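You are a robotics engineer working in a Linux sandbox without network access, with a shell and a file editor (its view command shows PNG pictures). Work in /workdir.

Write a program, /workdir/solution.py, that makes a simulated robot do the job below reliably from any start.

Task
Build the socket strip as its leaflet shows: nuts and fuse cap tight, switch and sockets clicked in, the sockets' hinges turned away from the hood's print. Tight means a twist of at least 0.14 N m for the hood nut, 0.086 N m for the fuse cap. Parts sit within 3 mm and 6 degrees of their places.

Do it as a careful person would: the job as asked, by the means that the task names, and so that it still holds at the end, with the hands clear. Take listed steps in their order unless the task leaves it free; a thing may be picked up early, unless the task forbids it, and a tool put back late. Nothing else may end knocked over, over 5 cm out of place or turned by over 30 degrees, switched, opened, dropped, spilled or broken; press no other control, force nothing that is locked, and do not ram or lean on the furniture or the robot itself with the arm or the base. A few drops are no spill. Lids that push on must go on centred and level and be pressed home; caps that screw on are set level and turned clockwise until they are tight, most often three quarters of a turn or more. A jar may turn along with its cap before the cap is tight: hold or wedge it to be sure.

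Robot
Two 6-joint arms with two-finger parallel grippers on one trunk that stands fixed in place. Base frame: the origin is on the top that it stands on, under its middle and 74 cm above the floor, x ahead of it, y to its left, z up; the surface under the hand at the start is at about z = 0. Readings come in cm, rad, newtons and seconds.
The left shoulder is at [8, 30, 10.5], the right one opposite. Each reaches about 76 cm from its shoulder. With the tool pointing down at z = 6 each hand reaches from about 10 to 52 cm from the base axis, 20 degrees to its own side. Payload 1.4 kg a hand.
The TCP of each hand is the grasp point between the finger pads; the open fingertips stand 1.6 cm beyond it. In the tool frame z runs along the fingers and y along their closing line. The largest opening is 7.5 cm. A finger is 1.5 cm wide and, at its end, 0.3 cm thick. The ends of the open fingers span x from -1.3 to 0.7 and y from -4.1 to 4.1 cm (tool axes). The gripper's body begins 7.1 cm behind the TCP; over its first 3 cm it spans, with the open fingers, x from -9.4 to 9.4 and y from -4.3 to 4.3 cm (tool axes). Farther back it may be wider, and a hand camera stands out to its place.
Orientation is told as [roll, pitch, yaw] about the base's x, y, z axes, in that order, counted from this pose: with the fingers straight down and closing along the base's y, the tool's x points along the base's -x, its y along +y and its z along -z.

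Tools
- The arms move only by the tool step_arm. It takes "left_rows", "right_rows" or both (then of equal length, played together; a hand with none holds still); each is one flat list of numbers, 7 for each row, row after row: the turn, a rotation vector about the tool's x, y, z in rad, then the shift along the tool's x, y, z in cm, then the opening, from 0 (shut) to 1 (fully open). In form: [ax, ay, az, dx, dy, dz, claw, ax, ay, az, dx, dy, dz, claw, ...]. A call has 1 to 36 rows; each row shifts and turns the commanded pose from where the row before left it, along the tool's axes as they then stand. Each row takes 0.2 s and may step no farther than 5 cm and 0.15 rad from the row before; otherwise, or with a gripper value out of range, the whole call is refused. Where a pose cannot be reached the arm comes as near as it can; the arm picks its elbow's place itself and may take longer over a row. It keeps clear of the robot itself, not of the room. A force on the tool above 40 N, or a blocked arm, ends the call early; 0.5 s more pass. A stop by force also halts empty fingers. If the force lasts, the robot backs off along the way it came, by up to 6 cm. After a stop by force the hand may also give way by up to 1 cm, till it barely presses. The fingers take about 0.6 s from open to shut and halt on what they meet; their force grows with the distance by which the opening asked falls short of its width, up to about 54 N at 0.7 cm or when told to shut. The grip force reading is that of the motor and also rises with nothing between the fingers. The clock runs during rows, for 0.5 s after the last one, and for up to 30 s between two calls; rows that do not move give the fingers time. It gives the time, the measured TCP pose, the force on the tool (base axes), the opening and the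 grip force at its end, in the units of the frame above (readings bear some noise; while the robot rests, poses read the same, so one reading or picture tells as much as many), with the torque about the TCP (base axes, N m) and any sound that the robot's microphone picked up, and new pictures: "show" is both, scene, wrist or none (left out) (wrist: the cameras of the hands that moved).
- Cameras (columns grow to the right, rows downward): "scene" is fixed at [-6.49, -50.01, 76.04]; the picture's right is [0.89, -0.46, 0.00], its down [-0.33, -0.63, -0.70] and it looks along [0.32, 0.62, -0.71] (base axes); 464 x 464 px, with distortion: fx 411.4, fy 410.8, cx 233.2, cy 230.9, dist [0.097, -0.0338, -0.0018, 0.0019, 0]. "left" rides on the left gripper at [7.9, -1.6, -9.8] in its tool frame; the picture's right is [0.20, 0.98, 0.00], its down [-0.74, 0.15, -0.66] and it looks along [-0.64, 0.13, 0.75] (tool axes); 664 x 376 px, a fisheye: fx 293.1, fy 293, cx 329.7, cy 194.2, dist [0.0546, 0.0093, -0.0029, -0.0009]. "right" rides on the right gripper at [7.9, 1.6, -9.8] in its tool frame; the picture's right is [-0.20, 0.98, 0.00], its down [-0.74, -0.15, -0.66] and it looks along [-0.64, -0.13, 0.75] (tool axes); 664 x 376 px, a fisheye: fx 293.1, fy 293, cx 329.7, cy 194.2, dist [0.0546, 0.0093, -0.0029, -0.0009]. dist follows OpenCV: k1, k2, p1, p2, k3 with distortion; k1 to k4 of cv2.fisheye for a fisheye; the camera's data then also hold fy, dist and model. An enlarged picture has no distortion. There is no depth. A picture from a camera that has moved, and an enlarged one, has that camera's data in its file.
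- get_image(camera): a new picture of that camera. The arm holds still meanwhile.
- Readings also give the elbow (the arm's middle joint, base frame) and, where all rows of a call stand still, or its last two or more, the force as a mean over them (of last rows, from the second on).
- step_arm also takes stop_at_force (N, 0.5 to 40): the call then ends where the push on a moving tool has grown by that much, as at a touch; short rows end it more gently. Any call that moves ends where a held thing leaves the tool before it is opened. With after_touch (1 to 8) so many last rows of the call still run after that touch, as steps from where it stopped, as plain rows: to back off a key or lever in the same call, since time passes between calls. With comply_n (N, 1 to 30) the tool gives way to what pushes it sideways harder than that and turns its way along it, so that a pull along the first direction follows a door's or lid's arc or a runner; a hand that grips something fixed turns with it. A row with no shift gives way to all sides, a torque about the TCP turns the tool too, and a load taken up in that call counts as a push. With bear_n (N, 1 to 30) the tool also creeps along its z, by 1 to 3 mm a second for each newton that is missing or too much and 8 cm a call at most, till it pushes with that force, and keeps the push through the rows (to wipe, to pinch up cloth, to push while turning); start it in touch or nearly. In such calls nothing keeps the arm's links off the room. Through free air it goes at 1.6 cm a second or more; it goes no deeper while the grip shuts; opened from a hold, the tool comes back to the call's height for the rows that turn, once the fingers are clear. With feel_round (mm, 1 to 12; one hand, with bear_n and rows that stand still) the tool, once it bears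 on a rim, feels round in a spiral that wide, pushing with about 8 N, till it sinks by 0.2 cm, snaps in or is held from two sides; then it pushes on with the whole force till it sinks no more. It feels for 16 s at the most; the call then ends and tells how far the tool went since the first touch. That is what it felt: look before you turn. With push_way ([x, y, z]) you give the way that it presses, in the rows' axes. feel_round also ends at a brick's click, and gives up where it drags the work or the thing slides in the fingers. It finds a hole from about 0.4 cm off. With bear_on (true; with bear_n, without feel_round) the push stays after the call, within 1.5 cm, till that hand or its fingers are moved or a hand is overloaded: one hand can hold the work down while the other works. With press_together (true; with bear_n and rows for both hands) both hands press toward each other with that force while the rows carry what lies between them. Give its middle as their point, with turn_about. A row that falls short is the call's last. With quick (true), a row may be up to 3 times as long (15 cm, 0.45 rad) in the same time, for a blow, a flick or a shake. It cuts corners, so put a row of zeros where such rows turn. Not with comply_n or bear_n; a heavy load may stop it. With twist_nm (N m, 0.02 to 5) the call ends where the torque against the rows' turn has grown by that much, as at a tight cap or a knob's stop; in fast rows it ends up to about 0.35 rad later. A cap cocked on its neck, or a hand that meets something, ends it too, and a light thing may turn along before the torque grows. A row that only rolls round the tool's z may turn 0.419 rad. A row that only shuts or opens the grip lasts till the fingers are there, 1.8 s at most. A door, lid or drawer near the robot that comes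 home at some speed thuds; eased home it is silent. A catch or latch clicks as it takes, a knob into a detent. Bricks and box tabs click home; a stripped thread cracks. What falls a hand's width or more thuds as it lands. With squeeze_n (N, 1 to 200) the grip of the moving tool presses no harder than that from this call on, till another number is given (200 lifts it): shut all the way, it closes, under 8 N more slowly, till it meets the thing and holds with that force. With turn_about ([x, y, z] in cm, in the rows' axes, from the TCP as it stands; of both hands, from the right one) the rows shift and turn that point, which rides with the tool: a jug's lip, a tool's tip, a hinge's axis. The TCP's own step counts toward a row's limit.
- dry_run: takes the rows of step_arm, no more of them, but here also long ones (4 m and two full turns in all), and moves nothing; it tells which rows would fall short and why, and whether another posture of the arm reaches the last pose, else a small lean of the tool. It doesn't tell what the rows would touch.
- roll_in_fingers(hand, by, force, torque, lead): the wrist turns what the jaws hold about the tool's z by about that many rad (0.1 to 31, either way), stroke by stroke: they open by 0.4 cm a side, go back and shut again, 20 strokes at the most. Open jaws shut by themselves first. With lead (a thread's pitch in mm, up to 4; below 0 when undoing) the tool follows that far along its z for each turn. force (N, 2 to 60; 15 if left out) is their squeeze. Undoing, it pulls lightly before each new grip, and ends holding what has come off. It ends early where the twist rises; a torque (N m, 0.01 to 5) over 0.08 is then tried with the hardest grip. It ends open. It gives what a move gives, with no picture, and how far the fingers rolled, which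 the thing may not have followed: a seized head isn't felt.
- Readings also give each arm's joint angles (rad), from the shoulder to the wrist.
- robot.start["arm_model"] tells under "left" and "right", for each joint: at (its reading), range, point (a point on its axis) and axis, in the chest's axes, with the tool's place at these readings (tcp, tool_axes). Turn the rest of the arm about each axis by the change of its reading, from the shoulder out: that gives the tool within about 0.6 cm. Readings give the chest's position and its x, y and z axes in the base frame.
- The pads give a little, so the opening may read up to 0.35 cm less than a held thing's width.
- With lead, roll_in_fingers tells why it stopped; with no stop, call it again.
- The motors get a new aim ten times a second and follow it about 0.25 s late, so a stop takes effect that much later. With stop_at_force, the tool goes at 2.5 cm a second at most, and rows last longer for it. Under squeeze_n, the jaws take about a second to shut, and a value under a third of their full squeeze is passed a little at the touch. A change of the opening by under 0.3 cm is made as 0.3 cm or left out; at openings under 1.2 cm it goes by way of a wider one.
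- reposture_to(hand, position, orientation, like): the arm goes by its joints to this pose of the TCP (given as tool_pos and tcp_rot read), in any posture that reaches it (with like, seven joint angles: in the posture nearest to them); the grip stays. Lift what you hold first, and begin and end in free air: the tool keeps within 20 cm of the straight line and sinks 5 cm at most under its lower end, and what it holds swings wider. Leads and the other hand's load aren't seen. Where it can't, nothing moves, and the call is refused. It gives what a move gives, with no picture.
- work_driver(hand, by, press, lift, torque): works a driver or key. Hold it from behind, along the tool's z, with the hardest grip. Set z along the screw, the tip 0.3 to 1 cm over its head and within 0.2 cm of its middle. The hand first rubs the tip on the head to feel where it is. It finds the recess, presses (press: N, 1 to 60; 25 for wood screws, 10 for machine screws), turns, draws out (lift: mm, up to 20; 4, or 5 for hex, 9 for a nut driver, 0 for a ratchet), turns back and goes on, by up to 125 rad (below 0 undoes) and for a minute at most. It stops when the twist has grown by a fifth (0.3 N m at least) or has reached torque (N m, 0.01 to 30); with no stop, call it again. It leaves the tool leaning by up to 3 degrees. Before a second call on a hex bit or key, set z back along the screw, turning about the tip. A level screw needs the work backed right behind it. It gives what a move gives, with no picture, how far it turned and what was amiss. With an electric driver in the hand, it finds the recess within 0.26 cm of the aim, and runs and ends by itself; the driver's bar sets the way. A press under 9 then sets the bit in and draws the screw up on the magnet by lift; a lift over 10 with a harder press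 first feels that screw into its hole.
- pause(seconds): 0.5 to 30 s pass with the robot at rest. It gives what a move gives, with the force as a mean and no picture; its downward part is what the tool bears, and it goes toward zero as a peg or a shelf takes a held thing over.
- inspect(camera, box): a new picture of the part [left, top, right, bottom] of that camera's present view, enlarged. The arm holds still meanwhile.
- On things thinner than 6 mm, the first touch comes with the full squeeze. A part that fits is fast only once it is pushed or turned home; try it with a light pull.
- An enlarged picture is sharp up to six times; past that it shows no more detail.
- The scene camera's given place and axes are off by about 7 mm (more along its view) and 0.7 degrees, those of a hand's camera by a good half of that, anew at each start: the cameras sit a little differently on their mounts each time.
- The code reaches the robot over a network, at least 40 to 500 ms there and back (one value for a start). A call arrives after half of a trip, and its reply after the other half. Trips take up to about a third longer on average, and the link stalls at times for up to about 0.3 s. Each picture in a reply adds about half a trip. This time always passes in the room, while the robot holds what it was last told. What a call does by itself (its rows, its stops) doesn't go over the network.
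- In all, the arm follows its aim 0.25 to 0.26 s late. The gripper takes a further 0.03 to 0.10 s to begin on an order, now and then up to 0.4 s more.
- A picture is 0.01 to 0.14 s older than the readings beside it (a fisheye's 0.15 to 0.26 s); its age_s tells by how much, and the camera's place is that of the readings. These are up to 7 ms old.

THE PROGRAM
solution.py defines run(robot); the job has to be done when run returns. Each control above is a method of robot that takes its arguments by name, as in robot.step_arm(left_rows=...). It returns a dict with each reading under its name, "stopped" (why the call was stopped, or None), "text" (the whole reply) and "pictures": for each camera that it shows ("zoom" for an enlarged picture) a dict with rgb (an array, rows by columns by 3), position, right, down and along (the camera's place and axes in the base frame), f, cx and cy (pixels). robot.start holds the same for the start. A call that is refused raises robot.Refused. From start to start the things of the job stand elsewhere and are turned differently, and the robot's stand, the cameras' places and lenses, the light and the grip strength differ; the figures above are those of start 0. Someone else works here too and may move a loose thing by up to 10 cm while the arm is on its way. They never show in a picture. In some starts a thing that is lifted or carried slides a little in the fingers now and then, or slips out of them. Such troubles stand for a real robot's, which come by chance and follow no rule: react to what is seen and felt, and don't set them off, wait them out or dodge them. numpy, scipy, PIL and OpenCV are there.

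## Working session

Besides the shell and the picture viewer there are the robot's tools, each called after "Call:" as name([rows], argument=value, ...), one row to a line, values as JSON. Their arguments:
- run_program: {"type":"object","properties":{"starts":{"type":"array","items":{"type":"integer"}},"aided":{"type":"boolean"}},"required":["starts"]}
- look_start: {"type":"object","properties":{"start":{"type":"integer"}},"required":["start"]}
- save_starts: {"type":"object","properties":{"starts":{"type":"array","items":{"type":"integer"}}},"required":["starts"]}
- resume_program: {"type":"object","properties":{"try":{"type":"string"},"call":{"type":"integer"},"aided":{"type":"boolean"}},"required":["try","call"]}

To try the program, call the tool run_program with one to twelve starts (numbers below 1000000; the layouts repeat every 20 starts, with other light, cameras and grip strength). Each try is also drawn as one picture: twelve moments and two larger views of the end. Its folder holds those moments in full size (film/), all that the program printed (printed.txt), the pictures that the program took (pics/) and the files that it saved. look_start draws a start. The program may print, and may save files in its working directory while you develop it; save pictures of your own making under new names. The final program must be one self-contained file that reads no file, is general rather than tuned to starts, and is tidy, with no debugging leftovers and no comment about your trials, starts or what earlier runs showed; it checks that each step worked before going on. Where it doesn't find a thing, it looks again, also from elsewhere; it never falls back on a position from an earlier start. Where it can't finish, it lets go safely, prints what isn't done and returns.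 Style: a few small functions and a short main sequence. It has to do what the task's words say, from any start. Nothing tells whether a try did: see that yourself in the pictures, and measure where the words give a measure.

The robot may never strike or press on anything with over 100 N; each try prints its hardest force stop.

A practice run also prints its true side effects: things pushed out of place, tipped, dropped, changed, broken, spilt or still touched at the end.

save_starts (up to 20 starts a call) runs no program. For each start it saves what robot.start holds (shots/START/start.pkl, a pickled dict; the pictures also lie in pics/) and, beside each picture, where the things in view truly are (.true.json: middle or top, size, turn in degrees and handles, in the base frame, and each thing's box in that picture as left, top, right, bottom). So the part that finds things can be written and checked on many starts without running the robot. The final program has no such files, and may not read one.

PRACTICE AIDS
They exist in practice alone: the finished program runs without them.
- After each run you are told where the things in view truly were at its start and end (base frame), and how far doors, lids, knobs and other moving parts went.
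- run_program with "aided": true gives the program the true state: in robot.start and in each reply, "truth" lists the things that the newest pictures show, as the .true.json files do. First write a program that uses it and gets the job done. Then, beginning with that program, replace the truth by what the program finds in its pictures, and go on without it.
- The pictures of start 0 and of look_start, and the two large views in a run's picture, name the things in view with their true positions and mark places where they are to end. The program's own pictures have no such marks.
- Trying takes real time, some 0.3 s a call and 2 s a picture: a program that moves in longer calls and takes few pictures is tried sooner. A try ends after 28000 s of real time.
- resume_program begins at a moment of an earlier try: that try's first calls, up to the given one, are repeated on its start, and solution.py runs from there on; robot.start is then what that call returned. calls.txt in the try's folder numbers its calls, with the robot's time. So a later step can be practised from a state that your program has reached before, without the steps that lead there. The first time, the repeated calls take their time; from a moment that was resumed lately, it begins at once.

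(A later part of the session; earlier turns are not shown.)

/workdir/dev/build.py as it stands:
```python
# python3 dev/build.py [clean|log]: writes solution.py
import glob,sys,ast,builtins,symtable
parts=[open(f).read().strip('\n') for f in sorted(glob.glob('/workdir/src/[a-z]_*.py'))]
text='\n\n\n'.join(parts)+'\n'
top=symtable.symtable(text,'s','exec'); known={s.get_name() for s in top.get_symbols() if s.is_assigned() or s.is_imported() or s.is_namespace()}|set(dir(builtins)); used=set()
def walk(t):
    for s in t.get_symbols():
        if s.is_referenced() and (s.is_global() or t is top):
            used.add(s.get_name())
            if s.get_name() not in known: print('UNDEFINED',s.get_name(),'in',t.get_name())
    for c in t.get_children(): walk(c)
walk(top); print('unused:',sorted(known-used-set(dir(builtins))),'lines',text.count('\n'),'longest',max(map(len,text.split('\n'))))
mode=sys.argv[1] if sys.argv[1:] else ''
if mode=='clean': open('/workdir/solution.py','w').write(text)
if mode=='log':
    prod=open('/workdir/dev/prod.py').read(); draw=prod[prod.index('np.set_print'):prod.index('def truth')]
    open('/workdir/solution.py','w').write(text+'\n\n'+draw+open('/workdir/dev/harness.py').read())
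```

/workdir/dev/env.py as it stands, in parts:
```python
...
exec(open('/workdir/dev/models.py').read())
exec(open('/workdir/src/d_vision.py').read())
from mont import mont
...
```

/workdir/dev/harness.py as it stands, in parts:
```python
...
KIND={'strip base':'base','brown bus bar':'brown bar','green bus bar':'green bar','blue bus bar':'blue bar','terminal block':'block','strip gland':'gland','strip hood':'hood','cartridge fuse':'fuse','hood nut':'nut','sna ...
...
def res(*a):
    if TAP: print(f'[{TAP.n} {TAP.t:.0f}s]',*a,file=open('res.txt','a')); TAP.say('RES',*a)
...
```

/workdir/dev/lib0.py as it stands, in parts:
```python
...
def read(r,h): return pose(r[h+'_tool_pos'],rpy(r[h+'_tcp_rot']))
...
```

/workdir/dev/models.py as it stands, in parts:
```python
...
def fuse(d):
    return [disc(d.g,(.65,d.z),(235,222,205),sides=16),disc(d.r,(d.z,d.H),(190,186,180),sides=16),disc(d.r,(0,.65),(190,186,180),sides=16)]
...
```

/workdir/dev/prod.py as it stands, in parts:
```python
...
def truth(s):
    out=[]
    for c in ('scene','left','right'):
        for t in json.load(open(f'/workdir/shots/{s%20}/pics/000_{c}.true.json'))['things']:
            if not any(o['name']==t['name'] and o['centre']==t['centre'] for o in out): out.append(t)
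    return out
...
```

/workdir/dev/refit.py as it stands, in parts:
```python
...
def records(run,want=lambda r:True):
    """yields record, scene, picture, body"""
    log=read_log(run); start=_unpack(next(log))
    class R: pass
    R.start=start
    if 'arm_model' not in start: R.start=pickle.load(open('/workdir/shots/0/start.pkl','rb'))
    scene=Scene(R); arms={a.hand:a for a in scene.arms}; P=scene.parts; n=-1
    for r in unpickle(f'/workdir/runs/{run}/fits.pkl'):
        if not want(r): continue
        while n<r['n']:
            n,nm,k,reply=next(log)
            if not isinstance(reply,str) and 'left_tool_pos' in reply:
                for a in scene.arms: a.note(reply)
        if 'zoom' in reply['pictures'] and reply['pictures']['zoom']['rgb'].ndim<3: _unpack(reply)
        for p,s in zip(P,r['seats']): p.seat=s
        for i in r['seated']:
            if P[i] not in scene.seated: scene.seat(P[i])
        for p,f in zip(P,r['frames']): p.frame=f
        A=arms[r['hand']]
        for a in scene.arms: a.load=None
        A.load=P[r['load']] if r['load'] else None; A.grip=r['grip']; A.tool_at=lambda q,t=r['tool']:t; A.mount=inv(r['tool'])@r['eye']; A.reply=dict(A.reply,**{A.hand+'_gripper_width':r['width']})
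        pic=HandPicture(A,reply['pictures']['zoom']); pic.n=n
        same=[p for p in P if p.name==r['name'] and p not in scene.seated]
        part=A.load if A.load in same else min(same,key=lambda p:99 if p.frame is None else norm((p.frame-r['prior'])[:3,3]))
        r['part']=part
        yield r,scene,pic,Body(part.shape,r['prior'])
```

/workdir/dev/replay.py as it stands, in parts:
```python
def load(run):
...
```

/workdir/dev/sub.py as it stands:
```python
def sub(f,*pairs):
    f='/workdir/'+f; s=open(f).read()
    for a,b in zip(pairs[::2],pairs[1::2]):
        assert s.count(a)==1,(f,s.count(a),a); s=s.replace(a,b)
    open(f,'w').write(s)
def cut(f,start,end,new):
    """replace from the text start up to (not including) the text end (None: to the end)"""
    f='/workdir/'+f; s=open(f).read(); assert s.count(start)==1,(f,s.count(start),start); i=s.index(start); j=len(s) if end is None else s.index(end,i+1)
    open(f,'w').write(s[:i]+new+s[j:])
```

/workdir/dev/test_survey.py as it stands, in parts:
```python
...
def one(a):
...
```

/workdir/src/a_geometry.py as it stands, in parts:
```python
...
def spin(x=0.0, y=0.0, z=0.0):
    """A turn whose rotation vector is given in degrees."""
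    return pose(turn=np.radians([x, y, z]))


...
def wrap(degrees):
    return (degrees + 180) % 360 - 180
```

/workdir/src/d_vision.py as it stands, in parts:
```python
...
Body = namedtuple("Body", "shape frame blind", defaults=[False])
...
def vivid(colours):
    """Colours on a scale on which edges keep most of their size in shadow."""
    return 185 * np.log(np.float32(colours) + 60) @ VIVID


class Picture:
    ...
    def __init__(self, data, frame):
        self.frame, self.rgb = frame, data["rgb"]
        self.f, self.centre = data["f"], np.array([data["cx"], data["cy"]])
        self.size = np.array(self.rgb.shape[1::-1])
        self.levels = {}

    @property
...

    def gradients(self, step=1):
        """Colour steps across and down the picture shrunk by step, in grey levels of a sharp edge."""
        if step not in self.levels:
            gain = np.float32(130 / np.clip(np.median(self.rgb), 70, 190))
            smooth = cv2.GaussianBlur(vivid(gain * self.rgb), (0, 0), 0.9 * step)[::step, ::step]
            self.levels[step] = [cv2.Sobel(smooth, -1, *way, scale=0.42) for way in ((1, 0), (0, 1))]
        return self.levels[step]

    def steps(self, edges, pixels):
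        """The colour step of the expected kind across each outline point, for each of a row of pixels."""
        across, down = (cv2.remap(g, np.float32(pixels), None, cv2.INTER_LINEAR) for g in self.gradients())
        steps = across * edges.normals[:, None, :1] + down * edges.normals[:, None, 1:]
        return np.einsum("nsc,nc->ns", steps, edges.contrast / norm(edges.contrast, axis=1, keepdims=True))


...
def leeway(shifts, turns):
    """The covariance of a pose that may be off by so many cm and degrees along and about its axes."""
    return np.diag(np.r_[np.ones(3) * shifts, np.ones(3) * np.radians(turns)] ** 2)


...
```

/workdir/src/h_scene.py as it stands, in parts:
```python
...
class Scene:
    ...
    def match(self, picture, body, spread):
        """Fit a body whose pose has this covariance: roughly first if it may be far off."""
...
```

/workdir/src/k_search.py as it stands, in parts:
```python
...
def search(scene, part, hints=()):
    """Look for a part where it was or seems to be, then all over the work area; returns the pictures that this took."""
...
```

```bash
cd /workdir && export OMP_NUM_THREADS=1 && time python3 dev/test_survey.py '038_*' ; python3 - <<'E'
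import resource,sys
sys.argv=['x']
s=open('/workdir/dev/test_survey.py').read().split('from multiprocessing')[0]
exec(s)
print(resource.getrusage(0).ru_maxrss/1e3)
print(one(('038_start200',0)),resource.getrusage(0).ru_maxrss/1e3)
E
cat src/g_top.py
```

```text
038/200 base 0.82 | wp (54.7 11.4 0.0|0) cpu11
038/201 base 0.80 | wp (54.8 11.5 0.0|0) cpu12
038/204 base 0.72, switch WRONG 0.65(9.7 43.6 0.1|7)[0], gland 0.39[0], nut 0.42[0, 1], nut 0.42[0] | wp (54.6 21.6 0.0|0) cpu12
038/205 base 0.73, gland 0.28[0], nut 0.39[0] | wp (54.8 11.8 0.0|0) cpu13
038/207 base 0.79, hood WRONG 0.73(42.8 13.0 -0.0|-84)[0], socket WRONG 0.65(54.0 -16.4 0.2|-108)[0], switch WRONG 0.88(17.3 -11.8 -0.2|-122)[0] | wp (54.5 11.8 0.0|0) cpu12
038/208 base 0.72, switch WRONG 0.62(37.0 63.9 0.6|74)[0] | wp (54.5 31.6 0.0|0) cpu12
038/212 base 0.76 | wp (54.9 31.5 0.0|0) cpu12
038/219 base 0.72, gland WRONG 0.20(16.4 18.0 -0.1|-30)[2], nut 0.28[0] | wp (49.6 6.8 0.0|0) cpu13
86.38
038/200 base 0.82 | wp (54.7 11.4 0.0|0) cpu12 371.496
# ---------------------------------------------------------------- spotting parts by colour, as seen from above

GRID = 3  # points per cm
# The colour by which each part is spotted, and the height at which it shows.
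SIGNS = {"base": (FLOOR, 0.4), "hood": (WHITE, 3.6), "strip": (WHITE, 3.9), "socket": (NAVY, 3.1),
         "switch": (RED, 2.4), "block": (ORANGE, 1.3), "cap": (YELLOW, 1.3), "holder": (WOOD, 1.2),
         "gland": (BLACK, 1.5), "nut": (BLACK, 1), **{f"{name} bar": (colour, 0.6) for name, (_, colour) in LANES.items()}}


def tones(colours):
    """Two hues, which shadows leave alone, and the brightness of colours."""
    return np.log(np.asarray(colours, np.float32) + 8) @ np.float32([[1, 0, 1 / 3], [-1, -1, 1 / 3], [0, 1, 1 / 3]])


def level_grid(low, high, z):
    return np.stack(np.meshgrid(*[np.arange(a, b, 1 / GRID) for a, b in zip(low, high)], z), -1)[:, :, 0]


def visibility(picture, points):
    """How well a picture shows each point of a grid: best from right above, not at all behind the hand."""
    way = points - picture.eye
    free = cv2.remap(picture.free, picture.pixels(points).astype(np.float32), None, cv2.INTER_NEAREST)
    return free * (way @ picture.frame[:3, 2] > 1) * (way[..., 2] / norm(way, axis=2)) ** 4


def clarity(picture, part, frame):
    """How well a picture would show the part at the frame; above 0.1 only with both its ends in view."""
    return (visibility(picture, part.ends(frame)[None]).min()
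            + 0.1 * visibility(picture, apply(frame, part.shape.points)[None]).mean())


def likeness(pictures, points, colour):
    """How much each point of a grid has the colour, from 0 to 1."""
    key, total, weights = tones(colour), 0, 1e-4
    tolerance = np.r_[[0.025 + 0.46 * norm((key - tones(MAT))[:2])] * 2, 0.8]
    for picture in pictures:
        seen = cv2.remap(picture.tones, picture.pixels(points).astype(np.float32), None, cv2.INTER_LINEAR)
        weight = visibility(picture, points) ** 2
        total, weights = total + weight * np.exp(-np.square((seen - key) / tolerance).sum(2)), weights + weight
    return np.float32(total / weights)


def within(part, frame, points, margin):
    """Which points lie over or under a part that is at the frame."""
    local = apply(inv(frame), points)[..., :2]
    return ((local > part.low[:2] - margin) & (local < part.high[:2] + margin)).all(-1)


def stencil(patch, yaw):
    """A filter that counts for the footprint of a patch of points at the yaw, and against the ring round it."""
    half = int((norm(patch[:, :2], axis=1).max() + 2) * GRID)
    inside = np.zeros((2 * half + 1,) * 2, np.uint8)
    corners = apply(spin(z=yaw), patch)[:, :2] * GRID + half
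    cv2.fillConvexPoly(inside, cv2.convexHull(np.int32(corners * 16)), 1, shift=4)
    away = cv2.distanceTransform(1 - inside, cv2.DIST_L2, 3) / GRID
    ring = (away > 0.7) & (away < 1.8)
    return np.float32(inside / inside.sum() - ring / ring.sum())


def likely_places(pictures, part, middle, reach, others):
    """The few places within reach of the middle that look most like the part: a score and frames to try for each."""
    colour, height = SIGNS[part.name]
    patch = np.vstack([solid.points for solid in part.shape.solids if solid.colour == colour])
    centre = (patch.min(0) + patch.max(0)) / 2 * [1, 1, 0]
    points = level_grid(middle - reach - part.radius, middle + reach + part.radius, height)
    field = likeness(pictures, points, colour)
    for other in others:
        field[within(other, other.frame, points, 0.1)] = 0
    yaws, step = (np.arange(0, 180, 3), 180) if part.is_long else ([0, 45, 90, 135], 30)
    scores = np.array([cv2.filter2D(field, -1, stencil(patch - centre, yaw), borderType=cv2.BORDER_CONSTANT) for yaw in yaws])
    best = scores.max(0) * (np.abs(points[..., :2] - middle) < reach).all(2)
    places, least = [], max(0.4 * best.max(), 0.08)
    while len(places) < 8 and best.max() > least:
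        at = np.unravel_index(best.argmax(), best.shape)
        place = shift(*points[at][:2]) @ spin(z=yaws[scores[:, at[0], at[1]].argmax()])
        places.append((best[at], [place @ spin(z=turn) @ shift(*-centre) for turn in range(0, part.symmetry or 1, step)]))
        best[within(part, place @ shift(*-centre), points, 1)] = 0
    return places
real	0m51.363s
user	1m35.037s
sys	0m2.101s
```

```bash
cd /workdir && export OMP_NUM_THREADS=1 && python3 - <<'E'
exec(open('/workdir/dev/sub.py').read())
cut('src/d_vision.py','    def gradients(self, step=1):','    def steps(','''    @functools.lru_cache(6)
    def gradients(self, step=1):
        """Colour steps across and down the picture shrunk by step, in grey levels of a sharp edge."""
        gain = np.float32(130 / np.clip(np.median(self.rgb), 70, 190))
        smooth = cv2.GaussianBlur(vivid(gain * self.rgb), (0, 0), 0.9 * step)[::step, ::step]
        return [cv2.Sobel(smooth, -1, *way, scale=0.42) for way in ((1, 0), (0, 1))]

''')
sub('src/d_vision.py','        self.levels = {}\n','')
E
grep -n "gradients\|levels" src/*.py dev/*.py | head; python3 - <<'E'
import resource,sys
sys.argv=['x']
s=open('/workdir/dev/test_survey.py').read().split('from multiprocessing')[0]
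exec(s)
print(one(('038_start200',0)),resource.getrusage(0).ru_maxrss/1e3)
import re
for run in sorted(glob.glob('/workdir/runs/03[78]_*')):
    n=int(run.split('start')[1]); T=[t for t in truth(n) if KIND.get(t['name']) in('switch','socket')]; out=[]
    for l in open(run+'/res.txt'):
        m=re.search(r'place (switch|socket) \((\S+) (\S+) \S+\|(\S+)\)',l)
        if m:
            x,y,a=map(float,m.groups()[1:]); c=[t for t in T if KIND[t['name']]==m[1]]
            if not c: continue
            t=min(c,key=lambda t:np.hypot(t['centre'][0]-x,t['centre'][1]-y)); out.append('%s %.1f %+.0f'%(m[1][:2],np.hypot(t['centre'][0]-x,t['centre'][1]-y),wrap(a-t['yaw'])))
    print(run[-12:],out)
E
```

```text
src/d_vision.py:44:    def gradients(self, step=1):
src/d_vision.py:45:        """Colour steps across and down the picture shrunk by step, in grey levels of a sharp edge."""
src/d_vision.py:52:        across, down = (cv2.remap(g, np.float32(pixels), None, cv2.INTER_LINEAR) for g in self.gradients())
src/d_vision.py:180:    field = np.pad(np.dstack(picture.gradients(step)), ((span, span + 1), (span, span + 1), (0, 0)))
038/200 base 0.82 | wp (54.7 11.4 0.0|0) cpu13 299.62
037_start200 ['so 0.2 +0', 'so 0.5 -1', 'so 0.4 +0', 'sw 0.1 +1']
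037_start201 ['so 0.4 +0', 'so 0.2 +0', 'so 0.4 -1', 'sw 0.3 -1']
037_start204 ['so 0.4 +2', 'so 0.1 +0', 'so 0.1 +0', 'sw 0.5 -1']
037_start205 ['so 0.3 +0', 'so 0.3 +0', 'so 0.0 +0', 'sw 0.1 +1']
037_start207 ['so 1.8 +4', 'so 1.8 -176', 'so 0.5 +5', 'sw 0.4 -178']
037_start208 ['so 0.8 +3', 'so 0.7 +0', 'so 0.4 +0', 'sw 0.8 -178']
037_start212 ['so 0.3 +0', 'so 0.0 +0', 'so 0.1 +0', 'sw 0.5 -180']
037_start219 ['so 0.2 -1', 'so 0.3 +0', 'so 0.2 +1', 'sw 0.3 +0']
038_start200 ['so 0.6 -1', 'so 0.3 +0', 'so 0.2 -1', 'sw 0.1 +0']
038_start201 ['so 0.3 +0', 'so 0.2 +0', 'so 0.4 +0', 'sw 0.1 -1']
038_start204 ['so 0.4 +2', 'so 0.1 +1', 'so 0.0 +0', 'sw 0.5 -1']
038_start205 ['so 0.1 +0', 'so 0.4 +0', 'so 0.2 +0', 'sw 0.2 +1']
038_start207 ['so 1.8 +4', 'so 1.8 -176', 'so 0.5 +5', 'sw 0.7 -177']
038_start208 ['so 0.6 +1', 'so 0.9 +0', 'so 0.4 +0', 'sw 0.9 -179']
038_start212 ['so 0.4 +0', 'so 0.0 +0', 'so 0.1 +0', 'sw 0.4 +0']
038_start219 ['so 0.2 -1', 'so 0.3 +0', 'so 0.3 +1', 'sw 0.3 +0']
```

```bash
cd /workdir && export OMP_NUM_THREADS=1 && cat > /tmp/flip.py <<'E'
import sys; runs=sys.argv[1:]; sys.argv=['x']
exec(open('/workdir/dev/refit.py').read())
DRAW=False
for run in runs:
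  seen=set(); out=[]
  for r,scene,pic,body in records(run,lambda r:r['name'] in('switch','socket','hood') and r['why'].split('/')[-1] in('confirm','measure_load')):
    if r['n'] in seen: continue
    seen.add(r['n']); sp=leeway([.2,.2,.15],[1,1,3])
    qs=[scene.match(pic,Body(body.shape,r['frame']@spin(z=a)),sp).quality for a in(0,180)]
    out.append('%d %s%s %.2f/%.2f'%(r['n'],r['name'][:2],'H' if r['load'] else '',*qs))
  print(run,', '.join(out))
E
python3 /tmp/flip.py 039_start200; ls runs | grep -E "^03[0-4]"; ls runs/030_start*/ | head -20
```

```text
030_start10
030_start14
030_start15
030_start3
031_start15
032_start3
033_start15
034_start3
runs/030_start10/:
calls.txt
film
film.png
fit0009.jpg
fit0011.jpg
fit0014.jpg
fit0016.jpg
log.pkl
pics
printed.txt
res.txt
solution.py
state16.pkl
trace.txt

runs/030_start14/:
calls.txt
film
film.pngTraceback (most recent call last):
  File "/tmp/flip.py", line 6, in <module>
    for r,scene,pic,body in records(run,lambda r:r['name'] in('switch','socket','hood') and r['why'].split('/')[-1] in('confirm','measure_load')):
                            ~~~~~~~^^^^^^^^^^^^^^^^^^^^^^^^^^^^^^^^^^^^^^^^^^^^^^^^^^^^^^^^^^^^^^^^^^^^^^^^^^^^^^^^^^^^^^^^^^^^^^^^^^^^^^^^^^^^^^
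  File "<string>", line 14, in records
  File "<string>", line 80, in w
  File "<string>", line 88, in _
  File "/workdir/src/h_scene.py", line 9, in __init__
    self.arms = [Arm(robot, hand) for hand in ("left", "right")]
                 ~~~^^^^^^^^^^^^^
  File "/workdir/src/e_arm.py", line 89, in __init__
    self.lens = robot.start["pictures"][hand]
                ~~~~~~~~~~~~~~~~~~~~~~~^^^^^^
KeyError: 'left'
```

```bash
cd /workdir && export OMP_NUM_THREADS=1 && python3 - <<'E'
exec(open('/workdir/dev/sub.py').read())
sub('dev/refit.py',"if 'arm_model' not in start: R.start=pickle.load(open('/workdir/shots/0/start.pkl','rb'))","if 'arm_model' not in start or 'left' not in start['pictures']: R.start=pickle.load(open('/workdir/shots/0/start.pkl','rb'))")
E
python3 /tmp/flip.py 039_start200 038_start200 038_start201 038_start204 038_start205 038_start212 038_start219; for s in 3 10 14 15; do grep -n "fit switch" runs/030_start$s/trace.txt | head -3; done
```

```text
039_start200 529 sw 0.74/0.59, 533 swH 0.61/0.52, 535 swH 0.58/0.48, 538 swH 0.65/0.49, 557 so 0.66/0.53, 562 soH 0.63/0.52, 571 so 0.63/0.56, 576 soH 0.56/0.49, 578 soH 0.54/0.47, 588 soH 0.52/0.45, 605 so 0.65/0.58, 609 soH 0.56/0.51, 618 so 0.64/0.57, 622 soH 0.57/0.49, 624 soH 0.54/0.44, 634 soH 0.46/0.38, 650 so 0.54/0.47, 663 so 0.54/0.48, 667 soH 0.51/0.45, 674 soH 0.42/0.37
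038_start200 171 ho 0.80/0.40, 177 hoH 0.73/0.35, 179 hoH 0.83/0.40
038_start201 173 ho 0.84/0.42, 179 hoH 0.72/0.31, 181 hoH 0.73/0.38
038_start204 191 ho 0.68/0.37, 195 hoH 0.64/0.19, 197 hoH 0.73/0.32
038_start205 178 ho 0.02/0.04, 192 ho 0.60/0.31, 198 hoH 0.69/0.31, 200 hoH 0.63/0.33, 261 hoH 0.65/0.33
038_start212 188 ho 0.82/0.38, 192 hoH 0.68/0.40, 194 hoH 0.76/0.58
038_start219 222 ho 0.80/0.42, 228 hoH 0.67/0.32, 230 hoH 0.70/0.42, 242 hoH 0.70/0.41, 254 hoH 0.72/0.37, 266 hoH 0.75/0.36, 303 hoH 0.72/0.31
54:[54]   fit switch q=0.67 n=420 d=[ 0.21 -0.   -0.01] [ 0.   0.4 -1. ]
58:[58]   fit switch q=0.60 n=397 d=[ 0.14 -0.06 -0.08] [ 0.  -2.1  0.1]
62:[60]   fit switch q=0.62 n=287 d=[ 0.03  0.   -0.05] [ 0.1 -0.2 -0.1]
```

```bash
cd /workdir
python3 dev/build.py log; cp -r src dev/old/src040
```

```text
unused: ['_', 'run'] lines 1979 longest 130
```

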